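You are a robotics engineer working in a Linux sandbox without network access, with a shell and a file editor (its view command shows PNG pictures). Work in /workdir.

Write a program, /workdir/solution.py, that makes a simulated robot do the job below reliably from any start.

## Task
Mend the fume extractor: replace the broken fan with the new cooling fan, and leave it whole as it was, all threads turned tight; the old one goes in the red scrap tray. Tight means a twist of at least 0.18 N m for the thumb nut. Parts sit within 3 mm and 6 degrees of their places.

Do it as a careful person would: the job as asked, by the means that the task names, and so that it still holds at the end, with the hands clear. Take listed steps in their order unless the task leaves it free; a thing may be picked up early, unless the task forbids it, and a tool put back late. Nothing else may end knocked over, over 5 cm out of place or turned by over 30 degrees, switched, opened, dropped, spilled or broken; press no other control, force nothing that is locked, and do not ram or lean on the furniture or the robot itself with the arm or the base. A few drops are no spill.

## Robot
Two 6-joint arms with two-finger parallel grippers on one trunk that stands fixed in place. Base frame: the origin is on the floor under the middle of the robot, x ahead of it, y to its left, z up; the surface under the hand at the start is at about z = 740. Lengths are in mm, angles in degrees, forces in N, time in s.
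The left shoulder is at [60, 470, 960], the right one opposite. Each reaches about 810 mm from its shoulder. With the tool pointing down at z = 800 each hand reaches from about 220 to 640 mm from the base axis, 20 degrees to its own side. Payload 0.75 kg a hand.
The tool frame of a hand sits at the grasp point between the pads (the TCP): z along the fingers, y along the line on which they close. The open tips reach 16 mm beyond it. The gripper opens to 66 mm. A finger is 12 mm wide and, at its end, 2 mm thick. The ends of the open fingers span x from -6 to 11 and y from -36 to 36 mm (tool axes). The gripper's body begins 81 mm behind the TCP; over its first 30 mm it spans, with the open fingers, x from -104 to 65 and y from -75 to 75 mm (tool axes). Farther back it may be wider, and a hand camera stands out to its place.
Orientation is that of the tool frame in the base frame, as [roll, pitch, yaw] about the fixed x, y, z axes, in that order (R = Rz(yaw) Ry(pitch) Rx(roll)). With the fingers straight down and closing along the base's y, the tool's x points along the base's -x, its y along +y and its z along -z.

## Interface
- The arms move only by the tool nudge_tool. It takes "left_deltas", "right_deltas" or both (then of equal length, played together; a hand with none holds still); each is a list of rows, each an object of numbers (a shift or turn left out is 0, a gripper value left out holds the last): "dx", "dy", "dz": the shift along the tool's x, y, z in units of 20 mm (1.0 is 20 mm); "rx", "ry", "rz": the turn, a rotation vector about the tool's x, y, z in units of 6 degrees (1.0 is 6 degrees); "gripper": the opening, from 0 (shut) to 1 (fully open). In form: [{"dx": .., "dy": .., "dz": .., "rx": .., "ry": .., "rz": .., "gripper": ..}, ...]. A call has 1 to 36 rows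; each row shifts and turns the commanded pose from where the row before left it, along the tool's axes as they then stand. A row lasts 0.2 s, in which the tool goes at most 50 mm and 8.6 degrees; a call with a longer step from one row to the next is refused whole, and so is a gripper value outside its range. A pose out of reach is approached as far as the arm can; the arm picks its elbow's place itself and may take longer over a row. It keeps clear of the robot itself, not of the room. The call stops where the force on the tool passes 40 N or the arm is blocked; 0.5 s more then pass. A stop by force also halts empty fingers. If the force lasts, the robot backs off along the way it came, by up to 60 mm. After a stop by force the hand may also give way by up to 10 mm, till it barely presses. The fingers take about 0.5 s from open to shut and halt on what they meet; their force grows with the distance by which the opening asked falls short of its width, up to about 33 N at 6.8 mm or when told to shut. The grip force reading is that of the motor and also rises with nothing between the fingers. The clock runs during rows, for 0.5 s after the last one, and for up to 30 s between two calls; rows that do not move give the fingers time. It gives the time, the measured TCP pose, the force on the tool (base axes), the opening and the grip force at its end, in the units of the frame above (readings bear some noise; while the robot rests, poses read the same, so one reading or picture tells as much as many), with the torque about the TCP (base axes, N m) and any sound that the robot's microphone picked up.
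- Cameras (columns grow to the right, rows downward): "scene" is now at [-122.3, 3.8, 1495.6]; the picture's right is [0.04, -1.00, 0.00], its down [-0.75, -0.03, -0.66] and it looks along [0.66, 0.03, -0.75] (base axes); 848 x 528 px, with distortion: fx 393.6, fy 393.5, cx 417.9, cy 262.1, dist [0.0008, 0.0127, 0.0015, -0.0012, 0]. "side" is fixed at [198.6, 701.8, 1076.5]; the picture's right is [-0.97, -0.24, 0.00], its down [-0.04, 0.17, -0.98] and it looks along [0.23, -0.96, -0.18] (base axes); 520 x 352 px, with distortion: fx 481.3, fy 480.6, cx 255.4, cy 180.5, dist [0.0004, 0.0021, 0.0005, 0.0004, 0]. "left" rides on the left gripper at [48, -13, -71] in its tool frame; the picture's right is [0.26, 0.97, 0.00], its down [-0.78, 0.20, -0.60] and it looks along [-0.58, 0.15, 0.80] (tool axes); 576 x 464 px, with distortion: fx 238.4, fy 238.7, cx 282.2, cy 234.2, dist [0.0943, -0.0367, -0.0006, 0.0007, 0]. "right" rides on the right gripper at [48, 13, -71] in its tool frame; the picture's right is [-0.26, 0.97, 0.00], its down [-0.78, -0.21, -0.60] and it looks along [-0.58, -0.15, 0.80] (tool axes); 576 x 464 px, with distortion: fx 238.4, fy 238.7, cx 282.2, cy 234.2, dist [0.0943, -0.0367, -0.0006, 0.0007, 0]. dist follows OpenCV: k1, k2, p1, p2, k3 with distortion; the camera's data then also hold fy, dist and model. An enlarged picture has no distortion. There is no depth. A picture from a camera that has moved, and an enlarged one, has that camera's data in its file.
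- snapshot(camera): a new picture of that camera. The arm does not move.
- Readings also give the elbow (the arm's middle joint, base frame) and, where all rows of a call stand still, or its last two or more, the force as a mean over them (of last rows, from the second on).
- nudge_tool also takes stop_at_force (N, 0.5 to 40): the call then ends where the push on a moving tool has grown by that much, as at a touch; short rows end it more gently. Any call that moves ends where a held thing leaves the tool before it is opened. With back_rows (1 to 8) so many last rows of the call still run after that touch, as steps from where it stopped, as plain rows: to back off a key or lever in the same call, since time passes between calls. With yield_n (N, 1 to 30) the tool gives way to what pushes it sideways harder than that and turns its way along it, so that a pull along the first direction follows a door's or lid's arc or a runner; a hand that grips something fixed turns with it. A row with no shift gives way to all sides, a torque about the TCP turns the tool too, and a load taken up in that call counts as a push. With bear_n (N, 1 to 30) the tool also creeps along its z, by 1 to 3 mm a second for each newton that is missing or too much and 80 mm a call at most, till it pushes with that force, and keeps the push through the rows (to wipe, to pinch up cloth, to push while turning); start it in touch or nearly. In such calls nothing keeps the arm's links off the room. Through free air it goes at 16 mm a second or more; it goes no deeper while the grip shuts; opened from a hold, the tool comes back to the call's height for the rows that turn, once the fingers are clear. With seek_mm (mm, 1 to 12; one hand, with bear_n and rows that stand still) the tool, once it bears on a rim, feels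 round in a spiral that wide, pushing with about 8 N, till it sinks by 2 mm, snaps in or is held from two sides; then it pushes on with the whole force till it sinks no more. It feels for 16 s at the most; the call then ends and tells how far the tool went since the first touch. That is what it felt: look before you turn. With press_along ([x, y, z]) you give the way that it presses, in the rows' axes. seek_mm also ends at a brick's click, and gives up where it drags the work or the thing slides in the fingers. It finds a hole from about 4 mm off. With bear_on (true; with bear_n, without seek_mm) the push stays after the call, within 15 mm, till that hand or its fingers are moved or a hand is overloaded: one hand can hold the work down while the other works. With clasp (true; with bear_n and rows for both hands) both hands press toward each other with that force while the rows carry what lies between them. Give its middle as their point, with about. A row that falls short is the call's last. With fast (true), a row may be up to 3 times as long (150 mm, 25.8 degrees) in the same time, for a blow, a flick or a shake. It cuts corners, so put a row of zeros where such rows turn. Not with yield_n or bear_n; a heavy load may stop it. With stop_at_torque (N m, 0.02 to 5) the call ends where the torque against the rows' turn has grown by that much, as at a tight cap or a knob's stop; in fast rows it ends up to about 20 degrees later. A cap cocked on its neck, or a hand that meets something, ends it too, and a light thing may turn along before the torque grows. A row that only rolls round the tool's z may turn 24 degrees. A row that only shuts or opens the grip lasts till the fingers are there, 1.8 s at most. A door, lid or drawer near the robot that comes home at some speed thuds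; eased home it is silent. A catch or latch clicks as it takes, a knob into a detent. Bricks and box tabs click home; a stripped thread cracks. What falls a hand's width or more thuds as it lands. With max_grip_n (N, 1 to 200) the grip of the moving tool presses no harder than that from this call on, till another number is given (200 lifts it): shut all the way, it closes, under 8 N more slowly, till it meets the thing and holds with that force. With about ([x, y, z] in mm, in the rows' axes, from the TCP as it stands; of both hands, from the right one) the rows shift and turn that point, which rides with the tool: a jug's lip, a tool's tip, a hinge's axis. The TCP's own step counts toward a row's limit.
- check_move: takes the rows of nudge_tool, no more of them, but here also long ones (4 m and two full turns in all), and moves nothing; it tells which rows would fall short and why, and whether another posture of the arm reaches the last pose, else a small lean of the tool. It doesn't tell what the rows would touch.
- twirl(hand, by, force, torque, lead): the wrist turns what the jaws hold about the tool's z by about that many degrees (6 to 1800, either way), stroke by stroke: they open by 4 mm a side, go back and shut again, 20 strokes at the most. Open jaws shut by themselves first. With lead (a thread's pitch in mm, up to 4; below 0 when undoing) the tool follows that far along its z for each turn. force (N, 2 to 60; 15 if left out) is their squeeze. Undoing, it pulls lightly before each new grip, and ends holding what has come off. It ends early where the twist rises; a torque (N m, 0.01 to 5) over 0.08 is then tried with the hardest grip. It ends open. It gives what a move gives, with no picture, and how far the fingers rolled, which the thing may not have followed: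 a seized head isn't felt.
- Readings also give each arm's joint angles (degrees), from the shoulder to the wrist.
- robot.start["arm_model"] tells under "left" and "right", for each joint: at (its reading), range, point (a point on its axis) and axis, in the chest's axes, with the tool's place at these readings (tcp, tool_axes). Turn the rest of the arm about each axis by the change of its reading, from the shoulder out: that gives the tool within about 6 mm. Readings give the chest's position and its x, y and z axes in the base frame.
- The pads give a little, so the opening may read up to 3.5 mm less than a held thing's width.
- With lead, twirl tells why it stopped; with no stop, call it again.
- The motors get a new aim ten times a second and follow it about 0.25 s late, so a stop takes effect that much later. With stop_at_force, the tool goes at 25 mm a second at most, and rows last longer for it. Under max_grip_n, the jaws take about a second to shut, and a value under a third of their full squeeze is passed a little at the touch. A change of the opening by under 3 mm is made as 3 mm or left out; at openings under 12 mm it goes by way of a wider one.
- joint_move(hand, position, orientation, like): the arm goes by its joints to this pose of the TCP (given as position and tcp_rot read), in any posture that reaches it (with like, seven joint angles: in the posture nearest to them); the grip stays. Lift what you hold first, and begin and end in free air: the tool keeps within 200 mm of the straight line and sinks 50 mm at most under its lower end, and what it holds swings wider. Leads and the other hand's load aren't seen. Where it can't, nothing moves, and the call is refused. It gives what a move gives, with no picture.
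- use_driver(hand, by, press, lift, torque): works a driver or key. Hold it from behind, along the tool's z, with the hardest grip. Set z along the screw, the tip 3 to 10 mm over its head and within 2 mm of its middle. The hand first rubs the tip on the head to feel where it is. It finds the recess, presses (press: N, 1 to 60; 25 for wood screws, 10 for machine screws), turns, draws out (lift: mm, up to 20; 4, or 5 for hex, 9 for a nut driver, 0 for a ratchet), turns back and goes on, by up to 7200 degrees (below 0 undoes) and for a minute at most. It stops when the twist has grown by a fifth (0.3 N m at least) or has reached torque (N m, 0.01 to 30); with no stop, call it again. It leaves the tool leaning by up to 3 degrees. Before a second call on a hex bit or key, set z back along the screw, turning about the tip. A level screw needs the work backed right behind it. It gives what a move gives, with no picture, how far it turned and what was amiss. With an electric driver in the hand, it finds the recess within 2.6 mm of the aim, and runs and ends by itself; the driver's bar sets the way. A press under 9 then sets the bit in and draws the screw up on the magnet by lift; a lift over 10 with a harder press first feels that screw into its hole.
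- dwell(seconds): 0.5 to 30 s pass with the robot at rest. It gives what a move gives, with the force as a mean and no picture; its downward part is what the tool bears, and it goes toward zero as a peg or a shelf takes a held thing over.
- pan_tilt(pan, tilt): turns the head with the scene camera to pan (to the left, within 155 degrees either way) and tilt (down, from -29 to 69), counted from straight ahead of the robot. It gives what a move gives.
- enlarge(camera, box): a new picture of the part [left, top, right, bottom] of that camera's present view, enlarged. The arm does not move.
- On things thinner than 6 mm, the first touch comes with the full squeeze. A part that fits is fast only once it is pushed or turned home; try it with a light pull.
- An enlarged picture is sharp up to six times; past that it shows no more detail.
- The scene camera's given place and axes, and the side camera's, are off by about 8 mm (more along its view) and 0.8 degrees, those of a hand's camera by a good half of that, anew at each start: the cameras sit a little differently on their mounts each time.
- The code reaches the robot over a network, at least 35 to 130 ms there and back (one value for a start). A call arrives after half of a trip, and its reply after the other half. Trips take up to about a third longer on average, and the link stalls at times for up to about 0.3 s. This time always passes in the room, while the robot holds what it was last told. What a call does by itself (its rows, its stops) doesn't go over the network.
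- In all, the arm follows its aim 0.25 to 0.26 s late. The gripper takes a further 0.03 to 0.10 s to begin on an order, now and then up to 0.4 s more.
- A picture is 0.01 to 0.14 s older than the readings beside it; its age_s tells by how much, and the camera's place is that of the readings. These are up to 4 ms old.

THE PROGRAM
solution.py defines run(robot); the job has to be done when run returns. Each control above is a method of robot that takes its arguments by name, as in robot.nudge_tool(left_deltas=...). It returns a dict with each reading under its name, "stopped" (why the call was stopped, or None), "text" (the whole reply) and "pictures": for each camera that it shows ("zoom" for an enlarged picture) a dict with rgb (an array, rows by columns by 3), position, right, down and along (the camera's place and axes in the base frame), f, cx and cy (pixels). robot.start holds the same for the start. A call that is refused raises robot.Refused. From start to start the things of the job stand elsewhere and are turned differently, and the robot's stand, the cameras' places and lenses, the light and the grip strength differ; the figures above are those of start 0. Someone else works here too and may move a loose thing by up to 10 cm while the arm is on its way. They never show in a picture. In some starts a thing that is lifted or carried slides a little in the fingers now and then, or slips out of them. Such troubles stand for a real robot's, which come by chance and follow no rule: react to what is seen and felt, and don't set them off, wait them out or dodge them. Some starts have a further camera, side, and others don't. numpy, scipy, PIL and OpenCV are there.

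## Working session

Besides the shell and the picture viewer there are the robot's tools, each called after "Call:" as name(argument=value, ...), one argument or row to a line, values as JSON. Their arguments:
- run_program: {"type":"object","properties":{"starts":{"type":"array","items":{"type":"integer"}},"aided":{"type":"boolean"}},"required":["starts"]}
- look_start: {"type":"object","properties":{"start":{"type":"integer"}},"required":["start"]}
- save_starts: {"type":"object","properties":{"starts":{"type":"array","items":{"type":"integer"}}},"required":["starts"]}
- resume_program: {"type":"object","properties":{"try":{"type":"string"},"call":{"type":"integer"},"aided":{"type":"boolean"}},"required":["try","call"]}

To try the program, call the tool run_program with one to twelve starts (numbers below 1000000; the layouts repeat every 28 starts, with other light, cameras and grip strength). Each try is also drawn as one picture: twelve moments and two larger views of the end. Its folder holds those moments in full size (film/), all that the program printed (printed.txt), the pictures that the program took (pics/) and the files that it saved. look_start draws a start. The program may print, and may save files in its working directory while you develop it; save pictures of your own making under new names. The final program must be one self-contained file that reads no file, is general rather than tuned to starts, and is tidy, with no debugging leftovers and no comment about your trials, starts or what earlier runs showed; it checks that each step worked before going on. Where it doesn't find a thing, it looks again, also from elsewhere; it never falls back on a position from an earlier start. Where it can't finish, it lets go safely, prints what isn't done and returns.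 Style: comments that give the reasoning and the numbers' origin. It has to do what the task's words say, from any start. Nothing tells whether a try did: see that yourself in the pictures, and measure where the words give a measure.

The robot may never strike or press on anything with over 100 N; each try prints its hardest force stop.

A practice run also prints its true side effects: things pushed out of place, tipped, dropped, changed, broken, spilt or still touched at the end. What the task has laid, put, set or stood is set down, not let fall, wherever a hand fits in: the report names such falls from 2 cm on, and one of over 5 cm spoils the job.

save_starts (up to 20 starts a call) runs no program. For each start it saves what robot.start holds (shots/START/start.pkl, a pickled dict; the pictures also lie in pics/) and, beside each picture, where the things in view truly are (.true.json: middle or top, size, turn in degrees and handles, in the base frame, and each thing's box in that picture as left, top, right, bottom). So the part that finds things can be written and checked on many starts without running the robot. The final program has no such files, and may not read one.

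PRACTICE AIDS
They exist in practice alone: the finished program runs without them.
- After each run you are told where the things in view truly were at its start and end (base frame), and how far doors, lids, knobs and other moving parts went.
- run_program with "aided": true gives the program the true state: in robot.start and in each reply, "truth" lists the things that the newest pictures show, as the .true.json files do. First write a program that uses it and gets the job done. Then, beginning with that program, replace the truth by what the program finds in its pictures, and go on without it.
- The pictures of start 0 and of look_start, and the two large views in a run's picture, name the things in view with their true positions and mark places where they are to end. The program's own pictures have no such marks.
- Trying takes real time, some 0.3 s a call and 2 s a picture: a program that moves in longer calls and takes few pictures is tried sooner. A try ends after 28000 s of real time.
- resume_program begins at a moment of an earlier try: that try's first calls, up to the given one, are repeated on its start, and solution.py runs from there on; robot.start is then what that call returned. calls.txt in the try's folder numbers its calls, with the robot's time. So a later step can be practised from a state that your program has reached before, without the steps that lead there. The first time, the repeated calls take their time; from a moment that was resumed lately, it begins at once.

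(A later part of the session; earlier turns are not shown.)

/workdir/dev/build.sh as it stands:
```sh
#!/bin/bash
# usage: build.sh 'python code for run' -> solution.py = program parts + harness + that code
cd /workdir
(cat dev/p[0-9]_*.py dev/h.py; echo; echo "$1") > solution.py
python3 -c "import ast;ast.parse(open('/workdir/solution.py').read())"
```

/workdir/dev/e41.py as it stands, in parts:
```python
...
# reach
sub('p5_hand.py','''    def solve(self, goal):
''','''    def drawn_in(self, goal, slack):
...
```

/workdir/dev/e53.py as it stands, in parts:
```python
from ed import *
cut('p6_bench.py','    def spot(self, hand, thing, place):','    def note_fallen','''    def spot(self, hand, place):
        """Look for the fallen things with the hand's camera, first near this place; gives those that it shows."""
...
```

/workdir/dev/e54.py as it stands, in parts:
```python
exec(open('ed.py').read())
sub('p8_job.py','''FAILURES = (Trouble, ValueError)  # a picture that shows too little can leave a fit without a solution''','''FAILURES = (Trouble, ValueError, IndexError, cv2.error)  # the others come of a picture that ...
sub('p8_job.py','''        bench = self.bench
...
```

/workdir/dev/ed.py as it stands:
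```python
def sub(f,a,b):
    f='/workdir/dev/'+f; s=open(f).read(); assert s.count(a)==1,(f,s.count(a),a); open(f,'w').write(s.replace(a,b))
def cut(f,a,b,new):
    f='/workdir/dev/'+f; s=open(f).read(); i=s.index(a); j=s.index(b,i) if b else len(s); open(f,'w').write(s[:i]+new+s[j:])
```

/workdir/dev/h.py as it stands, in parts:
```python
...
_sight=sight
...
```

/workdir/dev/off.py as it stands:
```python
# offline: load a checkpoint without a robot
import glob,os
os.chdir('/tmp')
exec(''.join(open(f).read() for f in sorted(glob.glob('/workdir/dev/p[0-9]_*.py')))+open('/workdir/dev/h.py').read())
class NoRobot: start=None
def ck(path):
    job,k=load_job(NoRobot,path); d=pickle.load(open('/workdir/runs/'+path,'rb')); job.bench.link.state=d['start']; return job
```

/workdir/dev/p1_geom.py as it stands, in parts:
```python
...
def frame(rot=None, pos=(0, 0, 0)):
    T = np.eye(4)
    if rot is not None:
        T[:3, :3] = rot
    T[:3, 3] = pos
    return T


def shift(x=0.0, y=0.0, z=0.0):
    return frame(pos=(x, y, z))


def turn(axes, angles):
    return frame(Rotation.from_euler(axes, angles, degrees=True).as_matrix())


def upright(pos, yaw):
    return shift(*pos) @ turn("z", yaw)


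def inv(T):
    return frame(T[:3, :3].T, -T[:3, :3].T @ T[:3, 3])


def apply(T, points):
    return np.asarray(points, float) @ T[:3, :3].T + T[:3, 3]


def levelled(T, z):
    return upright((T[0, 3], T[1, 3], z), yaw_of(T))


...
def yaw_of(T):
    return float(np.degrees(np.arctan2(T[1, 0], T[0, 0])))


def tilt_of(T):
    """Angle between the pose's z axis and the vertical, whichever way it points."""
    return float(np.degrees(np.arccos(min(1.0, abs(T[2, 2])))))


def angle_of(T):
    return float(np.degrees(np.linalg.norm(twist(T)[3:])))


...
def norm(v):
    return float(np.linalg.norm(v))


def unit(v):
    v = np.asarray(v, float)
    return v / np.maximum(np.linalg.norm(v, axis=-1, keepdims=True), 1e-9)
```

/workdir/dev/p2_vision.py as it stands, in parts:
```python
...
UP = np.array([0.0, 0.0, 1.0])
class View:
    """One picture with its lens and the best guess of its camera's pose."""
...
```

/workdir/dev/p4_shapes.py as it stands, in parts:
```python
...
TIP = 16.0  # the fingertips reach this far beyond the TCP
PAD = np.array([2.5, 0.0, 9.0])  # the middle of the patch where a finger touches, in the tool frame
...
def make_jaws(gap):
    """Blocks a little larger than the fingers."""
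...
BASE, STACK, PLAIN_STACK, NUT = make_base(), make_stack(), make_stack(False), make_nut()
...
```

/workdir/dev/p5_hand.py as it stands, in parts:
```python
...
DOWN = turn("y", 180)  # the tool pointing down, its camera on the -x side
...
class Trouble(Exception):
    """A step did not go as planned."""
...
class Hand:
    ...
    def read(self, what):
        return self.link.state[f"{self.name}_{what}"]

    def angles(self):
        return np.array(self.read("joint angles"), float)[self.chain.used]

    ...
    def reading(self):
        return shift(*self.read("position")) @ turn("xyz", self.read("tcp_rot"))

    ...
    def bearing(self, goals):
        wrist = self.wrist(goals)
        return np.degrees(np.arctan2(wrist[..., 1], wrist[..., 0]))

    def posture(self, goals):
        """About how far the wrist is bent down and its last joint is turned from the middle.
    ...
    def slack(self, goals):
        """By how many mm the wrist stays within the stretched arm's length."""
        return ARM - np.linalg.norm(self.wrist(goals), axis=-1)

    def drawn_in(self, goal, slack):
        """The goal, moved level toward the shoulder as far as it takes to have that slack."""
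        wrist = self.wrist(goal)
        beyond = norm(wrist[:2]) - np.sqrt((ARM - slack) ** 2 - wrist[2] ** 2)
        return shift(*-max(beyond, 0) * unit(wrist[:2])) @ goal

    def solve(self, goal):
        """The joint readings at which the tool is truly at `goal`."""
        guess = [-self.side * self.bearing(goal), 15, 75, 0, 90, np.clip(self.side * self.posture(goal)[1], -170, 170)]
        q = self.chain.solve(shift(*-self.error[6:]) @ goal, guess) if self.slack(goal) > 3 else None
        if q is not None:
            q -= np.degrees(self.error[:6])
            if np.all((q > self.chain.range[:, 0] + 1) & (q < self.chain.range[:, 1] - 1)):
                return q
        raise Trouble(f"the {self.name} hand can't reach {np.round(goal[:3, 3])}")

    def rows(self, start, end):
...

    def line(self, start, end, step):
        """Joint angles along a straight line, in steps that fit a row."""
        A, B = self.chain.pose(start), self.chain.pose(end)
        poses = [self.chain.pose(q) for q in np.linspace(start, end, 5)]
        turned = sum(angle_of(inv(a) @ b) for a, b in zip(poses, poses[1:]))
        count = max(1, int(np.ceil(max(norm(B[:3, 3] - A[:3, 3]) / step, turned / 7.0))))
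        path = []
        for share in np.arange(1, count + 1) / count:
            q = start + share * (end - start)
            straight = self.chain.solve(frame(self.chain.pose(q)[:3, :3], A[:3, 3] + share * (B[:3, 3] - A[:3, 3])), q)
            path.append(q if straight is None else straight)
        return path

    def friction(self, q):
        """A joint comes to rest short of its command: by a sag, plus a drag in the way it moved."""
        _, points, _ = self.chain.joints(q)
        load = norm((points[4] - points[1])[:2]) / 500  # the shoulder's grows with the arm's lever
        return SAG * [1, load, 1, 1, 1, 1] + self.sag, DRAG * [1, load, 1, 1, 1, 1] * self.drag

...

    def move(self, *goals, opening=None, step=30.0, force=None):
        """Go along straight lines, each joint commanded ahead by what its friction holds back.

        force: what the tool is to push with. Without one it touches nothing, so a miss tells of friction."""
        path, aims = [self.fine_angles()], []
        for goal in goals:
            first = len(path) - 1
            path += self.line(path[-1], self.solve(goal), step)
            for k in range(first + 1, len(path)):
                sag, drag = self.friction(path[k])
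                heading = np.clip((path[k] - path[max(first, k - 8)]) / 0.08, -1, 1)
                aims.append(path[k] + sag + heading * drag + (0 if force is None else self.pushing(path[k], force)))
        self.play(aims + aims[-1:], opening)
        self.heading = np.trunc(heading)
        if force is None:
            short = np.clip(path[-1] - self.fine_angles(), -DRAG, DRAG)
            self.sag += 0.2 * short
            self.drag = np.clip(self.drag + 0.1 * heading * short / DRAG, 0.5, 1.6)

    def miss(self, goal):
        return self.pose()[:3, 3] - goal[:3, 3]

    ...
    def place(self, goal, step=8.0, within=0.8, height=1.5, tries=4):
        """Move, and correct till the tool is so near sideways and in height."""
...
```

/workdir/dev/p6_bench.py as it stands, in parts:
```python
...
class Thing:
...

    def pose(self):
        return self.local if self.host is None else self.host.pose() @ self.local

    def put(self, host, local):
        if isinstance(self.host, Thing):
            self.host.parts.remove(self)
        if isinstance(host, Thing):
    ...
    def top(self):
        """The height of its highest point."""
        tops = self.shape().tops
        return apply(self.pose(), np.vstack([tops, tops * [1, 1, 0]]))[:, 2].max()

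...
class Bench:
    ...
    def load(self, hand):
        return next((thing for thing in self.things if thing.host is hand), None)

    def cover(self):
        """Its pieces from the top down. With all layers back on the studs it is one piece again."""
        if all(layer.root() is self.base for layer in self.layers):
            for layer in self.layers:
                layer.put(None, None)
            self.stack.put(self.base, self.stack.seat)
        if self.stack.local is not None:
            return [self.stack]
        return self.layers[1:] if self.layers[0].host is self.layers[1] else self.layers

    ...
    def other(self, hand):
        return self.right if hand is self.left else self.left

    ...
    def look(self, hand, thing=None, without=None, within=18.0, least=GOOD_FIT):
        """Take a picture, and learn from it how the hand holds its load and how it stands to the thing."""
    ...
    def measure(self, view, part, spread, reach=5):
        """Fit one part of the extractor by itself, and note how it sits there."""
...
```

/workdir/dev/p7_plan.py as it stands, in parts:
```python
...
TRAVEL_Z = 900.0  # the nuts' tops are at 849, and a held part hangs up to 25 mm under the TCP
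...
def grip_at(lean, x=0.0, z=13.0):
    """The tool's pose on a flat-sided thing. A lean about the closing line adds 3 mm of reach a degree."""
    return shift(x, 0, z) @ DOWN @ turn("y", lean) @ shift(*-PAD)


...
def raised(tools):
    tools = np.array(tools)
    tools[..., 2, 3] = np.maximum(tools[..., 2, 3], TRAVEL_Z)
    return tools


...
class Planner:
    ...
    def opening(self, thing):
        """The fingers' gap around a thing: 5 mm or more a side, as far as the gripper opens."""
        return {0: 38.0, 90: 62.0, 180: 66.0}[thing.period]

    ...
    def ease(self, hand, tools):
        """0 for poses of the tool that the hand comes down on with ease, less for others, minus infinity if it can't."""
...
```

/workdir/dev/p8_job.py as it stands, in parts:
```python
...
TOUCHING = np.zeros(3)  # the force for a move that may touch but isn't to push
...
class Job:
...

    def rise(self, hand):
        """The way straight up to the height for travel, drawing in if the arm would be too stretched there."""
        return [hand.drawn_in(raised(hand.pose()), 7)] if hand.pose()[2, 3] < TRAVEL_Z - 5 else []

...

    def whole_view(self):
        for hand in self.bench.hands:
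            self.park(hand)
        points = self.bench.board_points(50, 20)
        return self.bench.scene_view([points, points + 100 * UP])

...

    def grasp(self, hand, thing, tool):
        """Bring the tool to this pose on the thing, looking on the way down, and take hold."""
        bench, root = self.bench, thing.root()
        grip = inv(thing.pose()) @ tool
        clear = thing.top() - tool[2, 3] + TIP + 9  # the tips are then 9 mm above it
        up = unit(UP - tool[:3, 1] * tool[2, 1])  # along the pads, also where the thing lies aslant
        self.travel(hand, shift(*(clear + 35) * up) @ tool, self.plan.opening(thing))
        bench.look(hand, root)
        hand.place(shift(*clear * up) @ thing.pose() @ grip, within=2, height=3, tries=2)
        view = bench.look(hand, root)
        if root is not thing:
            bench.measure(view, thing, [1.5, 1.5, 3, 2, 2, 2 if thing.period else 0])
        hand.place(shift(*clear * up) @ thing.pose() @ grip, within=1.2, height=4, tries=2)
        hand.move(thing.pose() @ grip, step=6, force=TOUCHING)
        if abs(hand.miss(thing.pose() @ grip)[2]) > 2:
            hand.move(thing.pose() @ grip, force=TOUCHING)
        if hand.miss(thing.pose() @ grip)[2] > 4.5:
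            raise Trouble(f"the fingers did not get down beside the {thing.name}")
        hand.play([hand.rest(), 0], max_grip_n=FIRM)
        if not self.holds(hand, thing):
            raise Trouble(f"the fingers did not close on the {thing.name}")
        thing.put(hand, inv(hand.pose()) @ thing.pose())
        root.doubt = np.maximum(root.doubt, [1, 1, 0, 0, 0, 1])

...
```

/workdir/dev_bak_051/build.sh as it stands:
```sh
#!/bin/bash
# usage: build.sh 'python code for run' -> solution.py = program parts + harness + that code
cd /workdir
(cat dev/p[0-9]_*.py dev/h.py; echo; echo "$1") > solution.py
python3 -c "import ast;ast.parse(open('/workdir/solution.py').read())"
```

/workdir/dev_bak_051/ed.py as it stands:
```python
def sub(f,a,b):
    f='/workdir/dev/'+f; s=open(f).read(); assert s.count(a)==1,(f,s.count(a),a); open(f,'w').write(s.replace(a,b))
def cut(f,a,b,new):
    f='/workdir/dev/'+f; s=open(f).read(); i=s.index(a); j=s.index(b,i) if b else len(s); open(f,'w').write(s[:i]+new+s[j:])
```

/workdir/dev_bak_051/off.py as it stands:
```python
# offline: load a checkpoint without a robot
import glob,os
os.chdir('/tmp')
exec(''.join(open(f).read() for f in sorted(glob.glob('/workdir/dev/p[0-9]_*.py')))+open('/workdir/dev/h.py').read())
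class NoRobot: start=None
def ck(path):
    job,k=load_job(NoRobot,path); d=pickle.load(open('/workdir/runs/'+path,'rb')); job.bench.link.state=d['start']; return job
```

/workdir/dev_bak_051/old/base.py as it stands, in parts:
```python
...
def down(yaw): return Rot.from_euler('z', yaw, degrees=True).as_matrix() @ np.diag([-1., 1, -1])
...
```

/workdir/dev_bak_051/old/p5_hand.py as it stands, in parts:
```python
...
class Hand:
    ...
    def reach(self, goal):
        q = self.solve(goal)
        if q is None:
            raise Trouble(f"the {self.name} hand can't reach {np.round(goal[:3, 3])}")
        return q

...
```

```bash
cd /workdir; grep -v "fit \|^  \|Trace" runs/056_start205/log.txt | cut -c1-170 | head -60
```

```text
[124 0] STEP 4 lift off the cover
[124 0]    choose cover ('left', 'lean -16', [array([327. , -42.9, 788. ,  60.7]), array([ 335. ,  171. ,  748. , -149.6])])
[124 0] grasp left cover
[125 282]   l 19 [66] [317.1 -52.2 897.6] F [-5.7  9.8 -1.6] Tz 0.0 gap 65.9  
[126 283]   l 2  [317.2 -52.  890.4] F [1.  0.  2.5] Tz -0.01 gap 65.9  
[127 283]    err left [-0.9 -0.  -0.5  2.1  0.5  4.7] [ 8.1 14.   0.6]
[127 283]    T base[317,-53,797]/-120/0 fan[291,-242,758]/-174/0 shroud[318,-53,800]/-120/0 filter[316,-53,818]/-120/0 grille[318,-53,830]/-120/0 nut[405,102,755]/149/0 n
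[128 285]   l 6  [318.7 -51.9 855. ] F [ 1.1 -0.7  3.4] Tz -0.03 gap 65.9  
[129 285]    err left [-0.9 -0.  -0.6  2.1  0.6  4.7] [ 8.  13.7  0. ]
[130 288]   l 10  [318.3 -51.9 803.8] F [ 1.7 -1.2  2.1] Tz -0.04 gap 65.9  
[131 290]   l 2 [0] [317.5 -51.9 803.2] F [ 2.6 -4.8 -0.3] Tz -0.04 gap 56.9  
[131 290] lift left
[132 294]   l 18  [317.8 -51.9 870.5] F [ 1.2 -3.1 -5.3] Tz 0.06 gap 56.9  
[133 294]    load [-1.1  0.5 20.5] tilt 16
[133 294]    T shroud[318,-53,867]/-120/0 filter[317,-53,886]/-120/0 grille[317,-53,897]/-120/0
[133 294] set_down left
[133 294]       q [ 59.8  43.5  52.6  11.8  72.9 111.4] [328.3 -44.4 882.6] tilt 2 yaw 61
[133 294]       q [ 59.8  43.1  51.1  11.7  74.8 111.9] [328.1 -44.1 894.8] tilt 2 yaw 61
[133 294]       q [ 59.8  41.7  54.3  10.7  73.6 105.1] [327.6 -35.6 889.6] tilt 4 yaw 54
[133 294]       q [59.8 40.5 56.5  9.6 73.  98.7] [328.  -28.7 889.2] tilt 6 yaw 48
[133 294]       q [59.8 39.2 58.6  8.6 72.4 92.3] [328.4 -21.8 888.8] tilt 8 yaw 42
[133 294]       q [59.8 38.1 60.6  7.6 71.8 85.8] [328.7 -15.  888.5] tilt 10 yaw 36
[133 294]       q [59.8 36.9 62.6  6.5 71.3 79.4] [329.1  -8.1 888.1] tilt 12 yaw 29
[133 294]       q [59.8 35.9 64.5  5.5 70.8 73. ] [329.5  -1.3 887.8] tilt 13 yaw 23
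[133 294]       q [59.8 34.8 66.3  4.4 70.3 66.6] [329.9   5.6 887.5] tilt 15 yaw 17
[133 294]       q [59.8 33.8 68.1  3.4 69.8 60.2] [330.3  12.5 887.2] tilt 16 yaw 10
[133 294]       q [59.8 32.7 69.8  2.4 69.4 53.8] [330.7  19.4 886.9] tilt 18 yaw 3
[133 294]       q [59.8 31.8 71.5  1.3 69.  47.4] [331.2  26.3 886.6] tilt 19 yaw -3
[133 294]       q [59.8 30.8 73.2  0.3 68.6 41. ] [331.6  33.2 886.3] tilt 19 yaw -10
[133 294]       q [59.7 29.8 74.9 -0.8 68.2 34.6] [332.1  40.2 886.1] tilt 20 yaw -17
[133 294]       q [59.7 28.9 76.5 -1.8 67.8 28.2] [332.6  47.1 885.8] tilt 21 yaw -24
[133 294]       q [59.7 28.  78.  -2.9 67.4 21.8] [333.1  54.1 885.6] tilt 21 yaw -32
[133 294]       q [59.6 27.1 79.6 -3.9 67.1 15.4] [333.6  61.1 885.4] tilt 21 yaw -39
[133 294]       q [59.6 26.2 81.2 -5.  66.7  8.9] [333.9  68.  885.1] tilt 21 yaw -46
[133 294]       q [59.5 25.4 82.7 -6.  66.4  2.5] [334.1  74.9 884.9] tilt 21 yaw -53
[133 294]       q [59.5 24.5 84.2 -7.  66.  -3.9] [334.3  81.8 884.7] tilt 20 yaw -61
[133 294]       q [ 59.5  23.6  85.7  -8.1  65.7 -10.4] [334.5  88.6 884.5] tilt 20 yaw -68
[133 294]       q [ 59.4  22.8  87.2  -9.1  65.3 -16.8] [334.7  95.5 884.2] tilt 19 yaw -75
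[133 294]       q [ 59.4  22.   88.6 -10.2  65.  -23.3] [334.8 102.4 884. ] tilt 18 yaw -82
[133 294]       q [ 59.4  21.2  90.1 -11.2  64.7 -29.7] [334.9 109.3 883.8] tilt 17 yaw -89
[133 294]       q [ 59.3  20.3  91.5 -12.2  64.3 -36.2] [335.1 116.3 883.6] tilt 15 yaw -96
[133 294]       q [ 59.2  19.5  93.  -13.3  64.  -42.7] [335.2 123.2 883.4] tilt 14 yaw -103
[133 294]       q [ 59.2  18.7  94.4 -14.3  63.7 -49.2] [335.3 130.2 883.3] tilt 12 yaw -109
[133 294]       q [ 59.1  17.9  95.8 -15.3  63.3 -55.7] [335.4 137.1 883.1] tilt 11 yaw -116
[133 294]       q [ 59.   17.1  97.2 -16.3  63.  -62.2] [335.5 144.1 882.9] tilt 9 yaw -123
[133 294]       q [ 58.9  16.3  98.6 -17.4  62.7 -68.7] [335.7 151.1 882.8] tilt 7 yaw -130
[133 294]       q [ 58.8  15.6 100.  -18.4  62.3 -75.3] [335.8 158.1 882.6] tilt 5 yaw -136
[133 294]       q [ 58.7  14.8 101.4 -19.4  62.  -81.8] [335.9 165.2 882.5] tilt 3 yaw -143
[133 294]       q [ 58.6  14.  102.8 -20.4  61.6 -88.4] [336.1 172.2 882.4] tilt 0 yaw -150
[133 294]       q [ 58.6  14.  102.8 -20.4  61.6 -88.4] [336.1 172.2 882.4] tilt 0 yaw -150
[134 302]   l 34  [321.9 155.1 898.9] F [ 3.5 -5.7 -3.1] Tz 0.08 gap 56.9  
[135 304]   l 9  [320.2 153.9 792.7] F [ 1.1 -0.1  1.7] Tz 0.1 gap 56.9  
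<run_path>.Trouble: the cover doesn't sit in the hand as it did

<run_path>.Trouble: 1 tries failed

[136 304] stand_back
[136 304] lift left
[136 304]       q [ 59.   25.3 107.3 -24.7  46.4 -80.8] [336.6 166.9 783.5] tilt 1 yaw -150
[136 304]       q [ 59.1  24.8 107.2 -24.5  47.  -81. ] [336.7 166.2 787.8] tilt 1 yaw -150
```

```bash
cd /workdir/dev; sed -n 1,60p p2_vision.py; cat ../runs/052_start205/pics/235_right.json; cat > t41.py <<'EOF'
exec(open('/workdir/dev/off.py').read())
from PIL import Image
job=ck('055_start205/ck4.pk'); b=job.bench; h=b.right
def view(p):
    d=json.load(open(p+'.json')); d['rgb']=np.array(Image.open(p+'.png').convert('RGB')); return View(d)
nom=shift(48, 13, -71) @ turn("xyz", [-36.64, 0, 90 + 14.84])
for p,z in (('051_start205/pics/227_right',0),('051_start205/pics/229_right',0),('052_start205/pics/235_right',0)):
    v=view('/workdir/runs/'+p); reading=v.pose@inv(nom)
    v.pose=reading@h.mount; v.hiders=[(make_jaws(66),inv(h.mount))]
    f=max((_sight(v,PLAIN_STACK,STACK,upright((496+dx,-95+dy,748),90),25,[10,10,10,6,6,6]) for dx in (0,-10,10) for dy in(0,-10,10)),key=lambda f:f.share)
    rel=inv(f.pose)@reading
    print(p,'reading',reading[:3,3],Rotation.from_matrix(reading[:3,:3]).as_euler('xyz',degrees=True),'share %.2f'%f.share,'cover',f.pose[:3,3],yaw_of(f.pose),tilt_of(f.pose),'tcp in cover',rel[:3,3],'tips',apply(rel,[[PAD[0],33,TIP],[PAD[0],-33,TIP]]).ravel())
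EOF
python3 t41.py
```

```text
# ----------------------------------------------------------------------------------------------
# Pictures and the fitting of shapes to their edges
# ----------------------------------------------------------------------------------------------

# Each edge of a shape says how its inner side differs from its outer one, as weights on the
# logarithms of red, green and blue. Such differences don't depend on brightness or colour cast.
DARK = (-1 / 3, -1 / 3, -1 / 3)
LIGHT = (1 / 3, 1 / 3, 1 / 3)
DULL = (0.0, 0.0, -1.0)  # black against grey as well as against blue
BLUE = (-1.0, 0.0, 1.0)
WARM = (1.0, 0.0, -1.0)
YELLOW = (0.4, 0.6, -1.0)
RED = (1.0, -1.0, 0.0)
UP = np.array([0.0, 0.0, 1.0])


class View:
    """One picture with its lens and the best guess of its camera's pose."""

    def __init__(self, picture):
        self.rgb = np.asarray(picture["rgb"])
        self.f = np.array([picture["f"], picture.get("fy", picture["f"])], float)
        self.c = np.array([picture["cx"], picture["cy"]], float)
        self.dist = np.array(picture["dist"] if picture.get("dist") is not None else [0] * 5, float)
        axes = np.stack([picture["right"], picture["down"], picture["along"]], 1)
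        self.pose = frame(Rotation.from_matrix(axes).as_matrix(), picture["position"])
        self.smooth = cv2.GaussianBlur(self.rgb.astype(np.float32), (0, 0), 0.8)
        self.size = np.array(self.rgb.shape[1::-1], float)
        self.hiders = []  # (shape, pose in the camera's frame) of what may stand in the way

    def lens(self, points):
        """Pixels of points that are given in the camera's frame."""
        z = np.maximum(points[..., 2], 1.0)
        x, y = np.clip(points[..., 0] / z, -2, 2), np.clip(points[..., 1] / z, -2, 2)
        k1, k2, p1, p2, k3 = self.dist
        r2 = np.minimum(x * x + y * y, 2.6)  # the polynomial folds back outside the picture
        s = 1 + r2 * (k1 + r2 * (k2 + r2 * k3))
        u = x * s + 2 * p1 * x * y + p2 * (r2 + 2 * x * x)
        v = y * s + p1 * (r2 + 2 * y * y) + 2 * p2 * x * y
        return np.stack([u, v], -1) * self.f + self.c

    def project(self, points):
        return self.lens(apply(inv(self.pose), points))

    def box(self, points, margin):
        pixels = self.project(np.reshape(points, (-1, 3)))
        return np.r_[np.maximum(pixels.min(0) - margin, 0), np.minimum(pixels.max(0) + margin, self.size)]

    def rays(self, pixels):
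        """Directions in the camera's frame."""
        K = np.array([[self.f[0], 0, self.c[0]], [0, self.f[1], self.c[1]], [0, 0, 1]])
        xy = cv2.undistortPoints(np.asarray(pixels, float).reshape(-1, 1, 2), K, self.dist)[:, 0]
        return np.c_[xy, np.ones(len(xy))]

    def on_level(self, pixels, z):
        rays = self.rays(pixels) @ self.pose[:3, :3].T
        return self.pose[:3, 3] + rays * ((z - self.pose[2, 3]) / np.minimum(rays[:, 2], -1e-3))[:, None]

{"position": [503.7, -60.8, 890.7], "right": [0.9545, -0.2969, -0.0274], "down": [-0.2522, -0.8532, 0.4565], "along": [-0.1589, -0.4289, -0.8892], "f": 238.4, "cx": 282.2, "cy": 234.2, "fy": 238.7, "dist": [0.0943, -0.0367, -0.0006, 0.0007, 0], "model": "radial", "age_s": 0.034}051_start205/pics/227_right reading [491.5 -97.7 851.5] [179.5  -9.6  87.9] share 1.00 cover [493.1 -88.6 742.7] 87.65605873964036 2.113573878686772 tcp in cover [ -5.7  -0.7 109. ] tips [ -1.  -33.6  93.2  -1.2  32.4  93.8]
051_start205/pics/229_right reading [490.7 -94.2 813.8] [179.1  -9.6  87.9] share 0.99 cover [492.4 -89.7 742.9] 87.60675244476346 2.156927961655883 tcp in cover [-2.1  0.4 71. ] tips [  2.6 -32.6  55.4   2.4  33.4  55.5]
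052_start205/pics/235_right reading [490.3 -95.8 812.5] [179.1  -9.5  87.5] share 0.99 cover [493.6 -89.4 743.2] 87.8250772509047 2.1457015355828792 tcp in cover [-4.1  1.9 69.5] tips [  0.2 -31.1  54.    0.7  34.9  54.1]
```

```bash
cd /workdir/dev; cat > e55.py <<'EOF'
exec(open('ed.py').read())
sub('p5_hand.py','''    def pose(self):
        """Where the tool truly is."""
        q = self.angles()
        true = shift(*self.error[6:]) @ self.chain.pose(q + np.degrees(self.error[:6]))
        return true @ inv(self.chain.pose(q)) @ self.reading()
''','''    def pose_at(self, q):
        """Where the tool truly is at these joint readings."""
        return shift(*self.error[6:]) @ self.chain.pose(q + np.degrees(self.error[:6]))

    def angles_at(self, goal, q):
        """The joint readings near q at which it is truly at the goal, or None."""
        offsets = np.degrees(self.error[:6])
        q = self.chain.solve(shift(*-self.error[6:]) @ goal, q + offsets)
        return None if q is None else q - offsets

    def pose(self):
        """Where the tool truly is now."""
        q = self.angles()
        return self.pose_at(q) @ inv(self.chain.pose(q)) @ self.reading()
''')
sub('p5_hand.py','''        """The joint readings at which the tool is truly at `goal`."""
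        guess = [-self.side * self.bearing(goal), 15, 75, 0, 90, np.clip(self.side * self.posture(goal)[1], -170, 170)]
        q = self.chain.solve(shift(*-self.error[6:]) @ goal, guess) if self.slack(goal) > 3 else None
        if q is not None:
            q -= np.degrees(self.error[:6])
            if np.all((q > self.chain.range[:, 0] + 1) & (q < self.chain.range[:, 1] - 1)):
                return q
        raise Trouble(f"the {self.name} hand can't reach {np.round(goal[:3, 3])}")
''','''        """The joint readings for a goal, with the elbow up and the wrist bent down."""
        guess = [-self.side * self.bearing(goal), 15, 75, 0, 90, np.clip(self.side * self.posture(goal)[1], -170, 170)]
        q = self.angles_at(goal, np.array(guess)) if self.slack(goal) > 3 else None
        if q is None or np.any((q < self.chain.range[:, 0] + 1) | (q > self.chain.range[:, 1] - 1)):
            raise Trouble(f"the {self.name} hand can't reach {np.round(goal[:3, 3])}")
        return q
''')
cut('p5_hand.py','    def line(self, start, end, step):','    def friction(self, q):','''    def line(self, start, end, step, level):
        """Joint angles along a straight line, in steps that fit a row.

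        A leaning tool that turns round by its last joint would tip its load. With `level` the lean
        turns round with it, and the arm draws in where that takes more reach."""
        A, B = self.pose_at(start), self.pose_at(end)
        poses = [self.pose_at(q) for q in np.linspace(start, end, 5)]
        turned = sum(angle_of(inv(a) @ b) for a, b in zip(poses, poses[1:]))
        count = max(1, int(np.ceil(max(norm(B[:3, 3] - A[:3, 3]) / step, turned / 7.0))))
        path = []
        for share in np.arange(1, count + 1) / count:
            q, mean = start + share * (end - start), A + share * (B - A)
            goal = frame(self.pose_at(q)[:3, :3], mean[:3, 3])
            if level:
                up = goal[:3, :3] @ unit(mean[2, :3])
                goal[:3, :3] = Rotation.from_rotvec(np.cross(up, UP)).as_matrix() @ goal[:3, :3]
                goal = self.drawn_in(goal, min(self.slack(A), self.slack(B), 20))
            straight = self.angles_at(goal, q)
            path.append(q if straight is None else straight)
        return path

''')
sub('p5_hand.py','def move(self, *goals, opening=None, step=30.0, force=None):','def move(self, *goals, opening=None, step=30.0, force=None, level=False):')
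sub('p5_hand.py','self.line(path[-1], self.solve(goal), step)','self.line(path[-1], self.solve(goal), step, level)')
cut('p8_job.py','    def rise(self, hand):','    def whole_view(self):','''    def cross(self, hand, goal, opening=None):
        """Go straight up to the height for travel, drawing in if the arm would be too stretched there, then to the goal."""
        rise = [hand.drawn_in(raised(hand.pose()), 7)] if hand.pose()[2, 3] < TRAVEL_Z - 5 else []
        hand.move(*rise, goal, opening=opening, step=35 if self.bench.load(hand) is None else 20, level=self.bench.has_loose_load(hand))

    def park(self, hand):
        """Beside the board, out of the other hand's and the scene camera's way."""
        pose = hand.pose()
        lean = inv(levelled(pose @ DOWN, pose[2, 3])) @ pose if self.bench.has_loose_load(hand) else DOWN
        goal = upright((310, 420 * hand.side, 980), -10 * hand.side) @ lean
        if norm(hand.miss(goal)) > 40:
            self.cross(hand, goal)

    def travel(self, hand, goal, opening=None):
        """Come down on the goal from above."""
        self.park(self.bench.other(hand))
        self.cross(hand, raised(goal), opening)
        if goal[2, 3] < TRAVEL_Z:
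            hand.move(goal, step=15)

''')
sub('p6_bench.py','''    def cover(self):
''','''    def has_loose_load(self, hand):
        """The fingers grip only the lowest of the cover's layers; the others slide off at a tilt of 20 degrees."""
        load = self.load(hand)
        return load is self.stack or load in self.layers and bool(load.parts)

    def cover(self):
''')
cut('p8_job.py','    def grasp(self, hand, thing, tool):','        hand.move(thing.pose() @ grip, step=6, force=TOUCHING)','''    def straddle(self, hand, thing, tool):
        """Bring the open fingers over the thing on their way to this pose, looking after each move.

        They clear the cover by only 4 mm, and one that came down on it would topple its loose
        layers. So there they first dip just past its top, which does no harm."""
        bench, root = self.bench, thing.root()
        grip, depth = inv(thing.pose()) @ tool, thing.top() - tool[2, 3] + TIP
        up = unit(UP - tool[:3, 1] * tool[2, 1])  # along the pads, also where the thing lies aslant

        def tips_at(height):
            return shift(*(depth + height) * up) @ thing.pose() @ grip

        def offset():
            """Along the pads, and toward one of them."""
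            view = bench.look(hand, root)
            if root is not thing:
                bench.measure(view, thing, [1.5, 1.5, 3, 2, 2, 2 if thing.period else 0])
            across = hand.pose()[:3, 1]
            return np.abs([np.cross(across, up), across] @ hand.miss(tips_at(0)))
        self.travel(hand, tips_at(44), self.plan.opening(thing))
        bench.look(hand, root)
        for _ in range(4):
            hand.place(tips_at(9), within=2, height=3, tries=2)
            for _ in range(3):
                if np.all(offset() < (2.5 if thing.period else 1.5, 1)):
                    break
                hand.place(tips_at(9), within=0.7, height=4, tries=1)
            if thing.period != 180:
                return
            hand.move(tips_at(-4), step=4, force=TOUCHING)
            if offset()[1] < 3 and hand.miss(tips_at(-4))[2] < 3:
                return
        raise Trouble(f"the fingers don't get past the top of the {thing.name}")

    def grasp(self, hand, thing, tool):
        """Bring the tool to this pose on the thing and take hold."""
        root, grip = thing.root(), inv(thing.pose()) @ tool
        self.straddle(hand, thing, tool)
''')
EOF
python3 e55.py; grep -n "rise(" p*.py; cat > t40.py <<'EOF'
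exec(open('/workdir/dev/off.py').read())
job=ck('055_start205/ck4.pk'); b=job.bench
for h in b.hands:
  for lean in (-36,-30,-23,-16,0,16,23,30,36):
    goal=upright((310, 420 * h.side, 980), -10 * h.side)@DOWN@turn('y',lean)
    try: print(h.name,lean,h.solve(goal))
    except Trouble as e: print(lean,e)
rng=np.random.default_rng(0); res=[]
for n in range(400):
    h=b.hands[n%2]; lean=rng.choice([8,16,23,30,36])*rng.choice([-1,1]); g=grip_at(lean)
    P=[upright((rng.uniform(300,560),rng.uniform(-200,300)*h.side,748),rng.uniform(0,360))@g for _ in range(2)]
    if not np.isfinite(job.plan.ease(h,np.array(P))).all(): continue
    try: qa,qb=(h.solve(raised(p)) for p in P)
    except Trouble: continue
    path=h.line(qa,qb,20,True); old=h.line(qa,qb,20,False); Q=np.array([qa]+path)
    dev=max(norm(h.pose_at(a)[:3,3]-h.pose_at(c)[:3,3]) for a,c in zip(path,old))
    res.append((abs(lean),max(tilt_of(h.pose_at(q)@inv(g)) for q in old),max(tilt_of(h.pose_at(q)@inv(g)) for q in path),np.abs(np.diff(Q,axis=0)).max(),Q[:,4].min(),dev,np.abs(Q[-1]-qb).max()))
res=np.array(res)
for l in (8,16,23,30,36): r=res[res[:,0]==l]; print(l,len(r),'max',r.max(0),'min q5',r[:,4].min())
EOF
python3 t40.py
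```

```text
left -36 [ 19.7 -41.5 148.1 -10.2  38.2   8.8]
left -30 [ 18.7 -38.  144.1  -7.4  44.4   5.9]
left -23 [ 17.7 -33.6 139.4  -5.3  51.5   3.6]
left -16 [ 16.9 -29.  134.9  -3.9  58.4   2. ]
left 0 [ 15.6 -18.2 125.   -2.   73.3  -0.1]
left 16 [ 14.8  -7.4 116.   -0.9  87.5  -1.1]
left 23 [ 14.5  -2.7 112.5  -0.6  93.3  -1.4]
left 30 [ 14.3   1.9 109.2  -0.3  99.1  -1.6]
left 36 [ 14.1   5.7 106.5  -0.  103.8  -1.7]
right -36 [ 11.4 -43.2 151.3   0.2  34.    4.4]
right -30 [ 11.3 -39.5 147.3   0.4  40.4   4.2]
right -23 [ 11.3 -35.1 142.6   0.5  47.6   4.1]
right -16 [ 11.2 -30.4 138.1   0.6  54.5   4. ]
right 0 [ 11.1 -19.6 128.2   0.7  69.5   3.9]
right 16 [ 11.1  -8.7 119.2   0.7  83.6   3.8]
right 23 [ 11.1  -4.  115.7   0.7  89.5   3.8]
right 30 [ 11.1   0.6 112.4   0.8  95.2   3.8]
right 36 [ 11.1   4.5 109.8   0.8 100.    3.8]
8 13 max [ 8.  10.8  0.1  8.4 70.6  0.   0. ] min q5 50.803159953055996
16 9 max [16.  26.1  0.9  9.7 78.7 14.6  0. ] min q5 41.36651393011007
23 10 max [23.  35.   2.1 12.  84.4  0.   0. ] min q5 39.30711231580362
30 8 max [30.  47.4  5.2 17.1 84.1 73.9  0. ] min q5 26.885909892898994
36 6 max [36.  57.5  9.2 18.2 70.7 61.8  0. ] min q5 20.720060318626338
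```

```bash
cd /workdir/dev; python3 - <<'EOF'
exec(open('ed.py').read())
sub('p5_hand.py','Rotation.from_rotvec(np.cross(up, UP)).as_matrix() @ goal[:3, :3]','Rotation.from_rotvec(unit(np.cross(up, UP)) * np.arccos(min(up[2], 1))).as_matrix() @ goal[:3, :3]')
EOF
python3 t40.py | tail -5; ./build.sh 'def run(robot): run_steps(robot)'; awk '$2>60' ../runs/051_start211/calls.txt | grep -n joint_move; awk '$2>60' ../runs/051_start207/calls.txt | grep joint_move
```

```text
8 13 max [ 8.  10.8  0.   8.4 70.6  0.   0. ] min q5 50.803159953055996
16 9 max [16.  26.1  0.   9.9 78.7 15.4  0. ] min q5 41.28214048497714
23 10 max [23.  35.   0.  12.6 84.4  0.   0. ] min q5 36.23238457412089
30 8 max [30.  47.4  0.  19.5 84.1 87.8  0. ] min q5 23.31432034674014
36 6 max [36.  57.5  0.  33.  70.7 64.5  0. ] min q5 8.459542734668034
37:64 152.3 s joint_move
292 578.4 s joint_move
422 760.0 s joint_move
```

Call:
run_program(
  starts=[205,207,211,233],
  aided=true,
)

```text
start 205: the program ran to its end; ended at 968 s after 595 calls; force stops 0; side effects: none; picture: runs/057_start205/film.png
truly, at the start (base frame, mm): fume extractor base middle [343.0, -79.0, 797.0], turned -111.0 degrees; cooling fan middle [291.0, -242.0, 758.0], turned -174.0 degrees; fan shroud middle [343.0, -79.0, 800.0], turned -111.0 degrees; carbon filter middle [343.0, -79.0, 818.0], turned -111.0 degrees; intake grille middle [343.0, -79.0, 830.0], turned -111.0 degrees; thumb nut middle [366.0, -18.0, 842.0], turned -111.0 degrees; thumb nut middle [319.0, -140.0, 842.0], turned -111.0 degrees; red scrap tray top [455.0, -285.0, 752.0], turned -90.0 degrees; grey parts board middle [395.0, -40.0, 744.0], turned -90.0 degrees; fume extractor leaflet middle [665.0, -40.0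, 873.0], turned -90.0 degrees; red scrap tray middle [455.0, -285.0, 763.0], turned -90.0 degrees
truly, at the end (base frame, mm): fume extractor base middle [284.0, -82.0, 797.0], turned -125.0 degrees; cooling fan middle [270.0, -103.0, 798.0], turned -125.0 degrees; fan shroud middle [283.0, -82.0, 800.0], turned -125.0 degrees; carbon filter middle [283.0, -82.0, 818.0], turned -125.0 degrees; intake grille middle [283.0, -82.0, 830.0], turned -125.0 degrees; thumb nut middle [321.0, -29.0, 842.0], turned 63.0 degrees; thumb nut middle [247.0, -135.0, 842.0], turned 146.0 degrees; broken fan middle [447.0, -284.0, 762.0], turned -150.0 degrees; red scrap tray top [455.0, -285.0, 752.0], turned -90.0 degrees; red scrap tray middle [455.0, -285.0, 763.0], turned -90.0 degrees; orange cloth middle [604.0, 427.0, 766.0], its own corners [[490.0, 469.0, 741.0], [630.0, 443.0, 741.0], [746.0, 349.0, 741.0], [548.0, 468.0, 800.0]], 19% lying open
(151) Try 1 failed, since it is not plain which fan is broken.
(156) Try 2 failed, since it is not plain which fan is broken.
(161) Try 3 failed, since it is not plain which fan is broken.
(166) Try 4 failed, since it is not plain which fan is broken.
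(564) Try 1 failed, since the extractor is not where it was.
(569) Try 2 failed, since the extractor is not where it was.
(574) Try 3 failed, since the extractor is not where it was.
(579) Try 4 failed, since the extractor is not where it was.
(584) Try 5 failed, since the extractor is not where it was.
(589) Try 6 failed, since the extractor is not where it was.
(594) Try 7 failed, since the extractor is not where it was.
FAILED 11 slide the extractor back 594 Trouble('7 tries failed')
extractor[286 -81 748  55] scrap[ 449 -283  748   90] cover[286 -81 788  55] new[ 271 -102  788   55] broken[ 451 -283  752   30] sound[300 -60 788  55] thumb[ 249 -134  835   55] thumb[323 -27 835  55]

start 207: the program ran to its end; ended at 1099 s after 746 calls; force stops 0; side effects: none; picture: runs/057_start207/film.png
truly, at the start (base frame, mm): fume extractor base middle [478.0, -74.0, 797.0], turned -121.0 degrees; cooling fan middle [335.0, 58.0, 758.0], turned -157.0 degrees; fan shroud middle [478.0, -74.0, 800.0], turned -121.0 degrees; carbon filter middle [478.0, -74.0, 818.0], turned -121.0 degrees; intake grille middle [478.0, -74.0, 830.0], turned -121.0 degrees; thumb nut middle [512.0, -19.0, 842.0], turned -121.0 degrees; thumb nut middle [444.0, -130.0, 842.0], turned -121.0 degrees; red scrap tray top [330.0, -256.0, 752.0], turned -106.0 degrees; grey parts board middle [427.0, -38.0, 744.0], turned -89.0 degrees; red scrap tray middle [330.0, -256.0, 763.0], turned -106.0 degrees; fume extractor leaflet middle [715.0, 34.0, 873.0], turned -89.0 degrees
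truly, at the end (base frame, mm): fume extractor base middle [484.0, -80.0, 797.0], turned -121.0 degrees; cooling fan middle [471.0, -102.0, 798.0], turned 59.0 degrees; fan shroud middle [483.0, -81.0, 800.0], turned -121.0 degrees; carbon filter middle [484.0, -81.0, 818.0], turned -121.0 degrees; intake grille middle [483.0, -81.0, 830.0], turned -121.0 degrees; thumb nut middle [518.0, -25.0, 842.0], turned -50.0 degrees; thumb nut middle [451.0, -136.0, 842.0], turned -84.0 degrees; broken fan middle [329.0, -259.0, 762.0], turned -149.0 degrees; red scrap tray top [329.0, -259.0, 752.0], turned -104.0 degrees; red scrap tray middle [329.0, -259.0, 763.0], turned -104.0 degrees; orange cloth middle [654.0, 427.0, 766.0], its own corners [[540.0, 469.0, 741.0], [680.0, 443.0, 741.0], [796.0, 349.0, 741.0], [598.0, 468.0, 800.0]], 19% lying open
(381) Try 1 failed, since the cover does not go on its pins.
(437) Try 1 failed, since the thumb nut is not where it was.
all done 746

start 211: the program ran to its end; ended at 885 s after 545 calls; force stops 0; side effects: none; picture: runs/057_start211/film.png
truly, at the start (base frame, mm): fume extractor base middle [414.0, 89.0, 797.0], turned -134.0 degrees; cooling fan middle [293.0, -117.0, 758.0], turned 36.0 degrees; fan shroud middle [414.0, 89.0, 800.0], turned -134.0 degrees; carbon filter middle [414.0, 89.0, 818.0], turned -134.0 degrees; intake grille middle [414.0, 89.0, 830.0], turned -134.0 degrees; thumb nut middle [460.0, 136.0, 842.0], turned -134.0 degrees; thumb nut middle [369.0, 43.0, 842.0], turned -134.0 degrees; red scrap tray top [505.0, -285.0, 752.0], turned -90.0 degrees; grey parts board middle [445.0, -40.0, 744.0], turned -90.0 degrees; red scrap tray middle [505.0, -285.0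, 763.0], turned -90.0 degrees; fume extractor leaflet middle [712.0, -108.0, 873.0], turned -89.0 degrees
truly, at the end (base frame, mm): fume extractor base middle [410.0, 86.0, 797.0], turned -133.0 degrees; cooling fan middle [393.0, 68.0, 798.0], turned 47.0 degrees; fan shroud middle [411.0, 86.0, 800.0], turned -134.0 degrees; carbon filter middle [411.0, 86.0, 818.0], turned -134.0 degrees; intake grille middle [411.0, 86.0, 830.0], turned -134.0 degrees; thumb nut middle [455.0, 133.0, 842.0], turned -64.0 degrees; thumb nut middle [366.0, 39.0, 842.0], turned -90.0 degrees; broken fan middle [497.0, -285.0, 762.0], turned -150.0 degrees; red scrap tray top [505.0, -285.0, 752.0], turned -90.0 degrees; red scrap tray middle [505.0, -285.0, 763.0], turned -90.0 degrees; orange cloth middle [654.0, 427.0, 766.0], its own corners [[540.0, 469.0, 741.0], [680.0, 443.0, 741.0], [796.0, 349.0, 741.0], [598.0, 468.0, 800.0]], 19% lying open
all done 545

start 233: the program ran to its end; ended at 791 s after 527 calls; force stops 0; side effects: none; picture: runs/057_start233/film.png
truly, at the start (base frame, mm): fume extractor base middle [343.0, -79.0, 797.0], turned -111.0 degrees; cooling fan middle [291.0, -242.0, 758.0], turned -174.0 degrees; fan shroud middle [343.0, -79.0, 800.0], turned -111.0 degrees; carbon filter middle [343.0, -79.0, 818.0], turned -111.0 degrees; intake grille middle [343.0, -79.0, 830.0], turned -111.0 degrees; thumb nut middle [366.0, -18.0, 842.0], turned -111.0 degrees; thumb nut middle [319.0, -140.0, 842.0], turned -111.0 degrees; red scrap tray top [455.0, -285.0, 752.0], turned -90.0 degrees; grey parts board middle [395.0, -40.0, 744.0], turned -90.0 degrees; fume extractor leaflet middle [665.0, -40.0, 873.0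], turned -90.0 degrees; red scrap tray middle [455.0, -285.0, 763.0], turned -90.0 degrees
truly, at the end (base frame, mm): fume extractor base middle [338.0, -79.0, 797.0], turned -110.0 degrees; cooling fan middle [329.0, -103.0, 798.0], turned -110.0 degrees; fan shroud middle [338.0, -79.0, 800.0], turned -111.0 degrees; carbon filter middle [338.0, -79.0, 818.0], turned -110.0 degrees; intake grille middle [338.0, -79.0, 830.0], turned -110.0 degrees; thumb nut middle [360.0, -18.0, 842.0], turned 86.0 degrees; thumb nut middle [316.0, -140.0, 842.0], turned -27.0 degrees; broken fan middle [455.0, -282.0, 762.0], turned -150.0 degrees; red scrap tray top [455.0, -285.0, 752.0], turned -90.0 degrees; red scrap tray middle [455.0, -285.0, 763.0], turned -90.0 degrees; orange cloth middle [604.0, 427.0, 766.0], its own corners [[490.0, 469.0, 741.0], [630.0, 443.0, 741.0], [746.0, 349.0, 741.0], [548.0, 468.0, 800.0]], 19% lying open
all done 527
```

```bash
cd /workdir; L=runs/057_start205/log.txt; grep "DONE\|working" $L | cut -c1-60; grep " T " $L | grep -o "^\[[0-9]* [0-9]*\]\|base\[[^ ]*" | paste -sd' ' | sed 's/\(\[[0-9]* [0-9]*\] \)*\(\[[0-9]*\) [0-9]*\] base/\2 /g' | cut -c1-2500; awk '/STEP 11/{p=1} p' $L | grep -v "^  \|Trace\|^$" | head -32 | cut -c1-160
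```

```text
[18 26] DONE extractor[346 -78 748  69] scrap[ 456 -282  748
[18 26]    working [340.  -30.   69.2]
[30 46]    working [338.5 -25.5  69.1]
[31 49] DONE extractor[339 -26 748  69] scrap[ 456 -282  748
[82 169] DONE extractor[327 -45 748  59] scrap[ 456 -282  74
[128 279] DONE extractor[328 -46 748  61] scrap[ 456 -282  7
[149 316] DONE extractor[328 -45 748  61] scrap[ 456 -282  7
[169 355] DONE extractor[322 -58 748  60] scrap[ 456 -282  7
[188 382] DONE extractor[325 -52 748  60] scrap[ 455 -282  7
[220 420] DONE extractor[325 -52 748  61] scrap[ 455 -282  7
[251 467] DONE extractor[325 -52 748  61] scrap[ 455 -282  7
[395 670] DONE extractor[317 -55 748  65] scrap[ 455 -282  7
[560 905] DONE extractor[300 -69 748  55] scrap[ 455 -282  7
[11 [343,-79,797]/-111/0 [30 [335,-26,797]/-111/0 [38 [334,-29,797]/-112/0 [42 [331,-34,797]/-113/0 [46 [329,-37,797]/-115/0 [50 [329,-39,797]/-116/0 [54 [327,-42,797]/-116/0 [58 [324,-46,797]/-117/0 [61 [321,-50,797]/-117/0 [64 [318,-54,797]/-118/0 [67 [319,-57,797]/-120/0 [71 [320,-61,797]/-123/0 [103 [319,-60,797]/-122/0 [107 [319,-59,797]/-121/0 [110 [318,-59,797]/-121/0 [113 [318,-59,797]/-120/0 [140 [319,-59,797]/-120/0 [287 [319,-59,797]/-119/0 [292 [318,-59,797]/-119/0 [297 [316,-58,797]/-118/0 [306 [314,-59,797]/-117/0 [335 [311,-59,797]/-114/0 [353 [310,-56,797]/-116/0 [366 [307,-56,797]/-113/0 [385 [306,-62,797]/-115/0 [393 [307,-62,797]/-115/0 [450 [307,-63,797]/-115/0 [467 [305,-69,797]/-119/0 [472 [298,-74,797]/-122/0 [476 [295,-76,797]/-123/0 [480 [292,-79,797]/-123/0 [509 [288,-80,797]/-124/0 [538 [285,-81,797]/-125/0 [558 [284,-82,797]/-125/0
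[560 905] STEP 11 slide the extractor back
[560 905] survey extractor
[561 912]   r 31  [ 293.2 -425.6  972.6] F [ 0.4  0.9 -2.9] Tz -0.02 gap 38.0  
[562 912]    fit survey extractor 0.81 622 [-17.7   4.5   0.4   0.2  -0.    0.2]
[562 912] slide
[562 912] grasp right extractor
[563 915]   r 12 [66] [264.  -79.3 903.1] F [-4.3 -4.9 -0.4] Tz 0.01 gap 65.9  
[564 915]    fit look extractor 0.88 482 [ 18.9 -11.4  -0.1   0.9   0.7  -0. ]
<run_path>.Trouble: the extractor is not where it was
[564 915] stand_back
[565 919]   r 12  [ 293.  -425.   972.2] F [4.6 1.1 0.3] Tz -0.01 gap 65.9  
[565 919] survey
[566 919]    fit survey extractor 0.81 621 [ 0.   0.   0.4  0.2 -0.1  0. ]
[566 919]    fit survey scrap tray 0.69 186 [-2.9  4.  -3.7 -0.3 -0.6 -0.4]
[566 919] retrieve
[566 919] survey extractor
[567 919]    fit survey extractor 0.81 623 [ 0.   0.   0.4  0.3 -0.1 -0. ]
[567 919] slide
[567 919] grasp right extractor
[568 923]   r 12 [66] [262.4 -81.  903.1] F [-3.1 -5.   0. ] Tz 0.03 gap 65.9  
[569 923]    fit look extractor 0.89 489 [ 18.8 -11.7  -0.5   0.8   0.7  -0. ]
<run_path>.Trouble: the extractor is not where it was
[569 923] stand_back
[570 927]   r 12  [ 289.8 -425.3  970. ] F [ 3.4  0.2 -0.8] Tz -0.01 gap 65.9  
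[570 927] survey
[571 927]    fit survey extractor 0.81 620 [ 0.  -0.1  0.4  0.2 -0.1  0. ]
[571 927]    fit survey scrap tray 0.69 186 [ 0.8  1.6 -1.5 -0.2 -0.5  0. ]
[571 927] retrieve
[571 927] survey extractor
[572 927]    fit survey extractor 0.82 627 [ 0.   0.1  0.4  0.3 -0.1 -0. ]
[572 927] slide
[572 927] grasp right extractor
```

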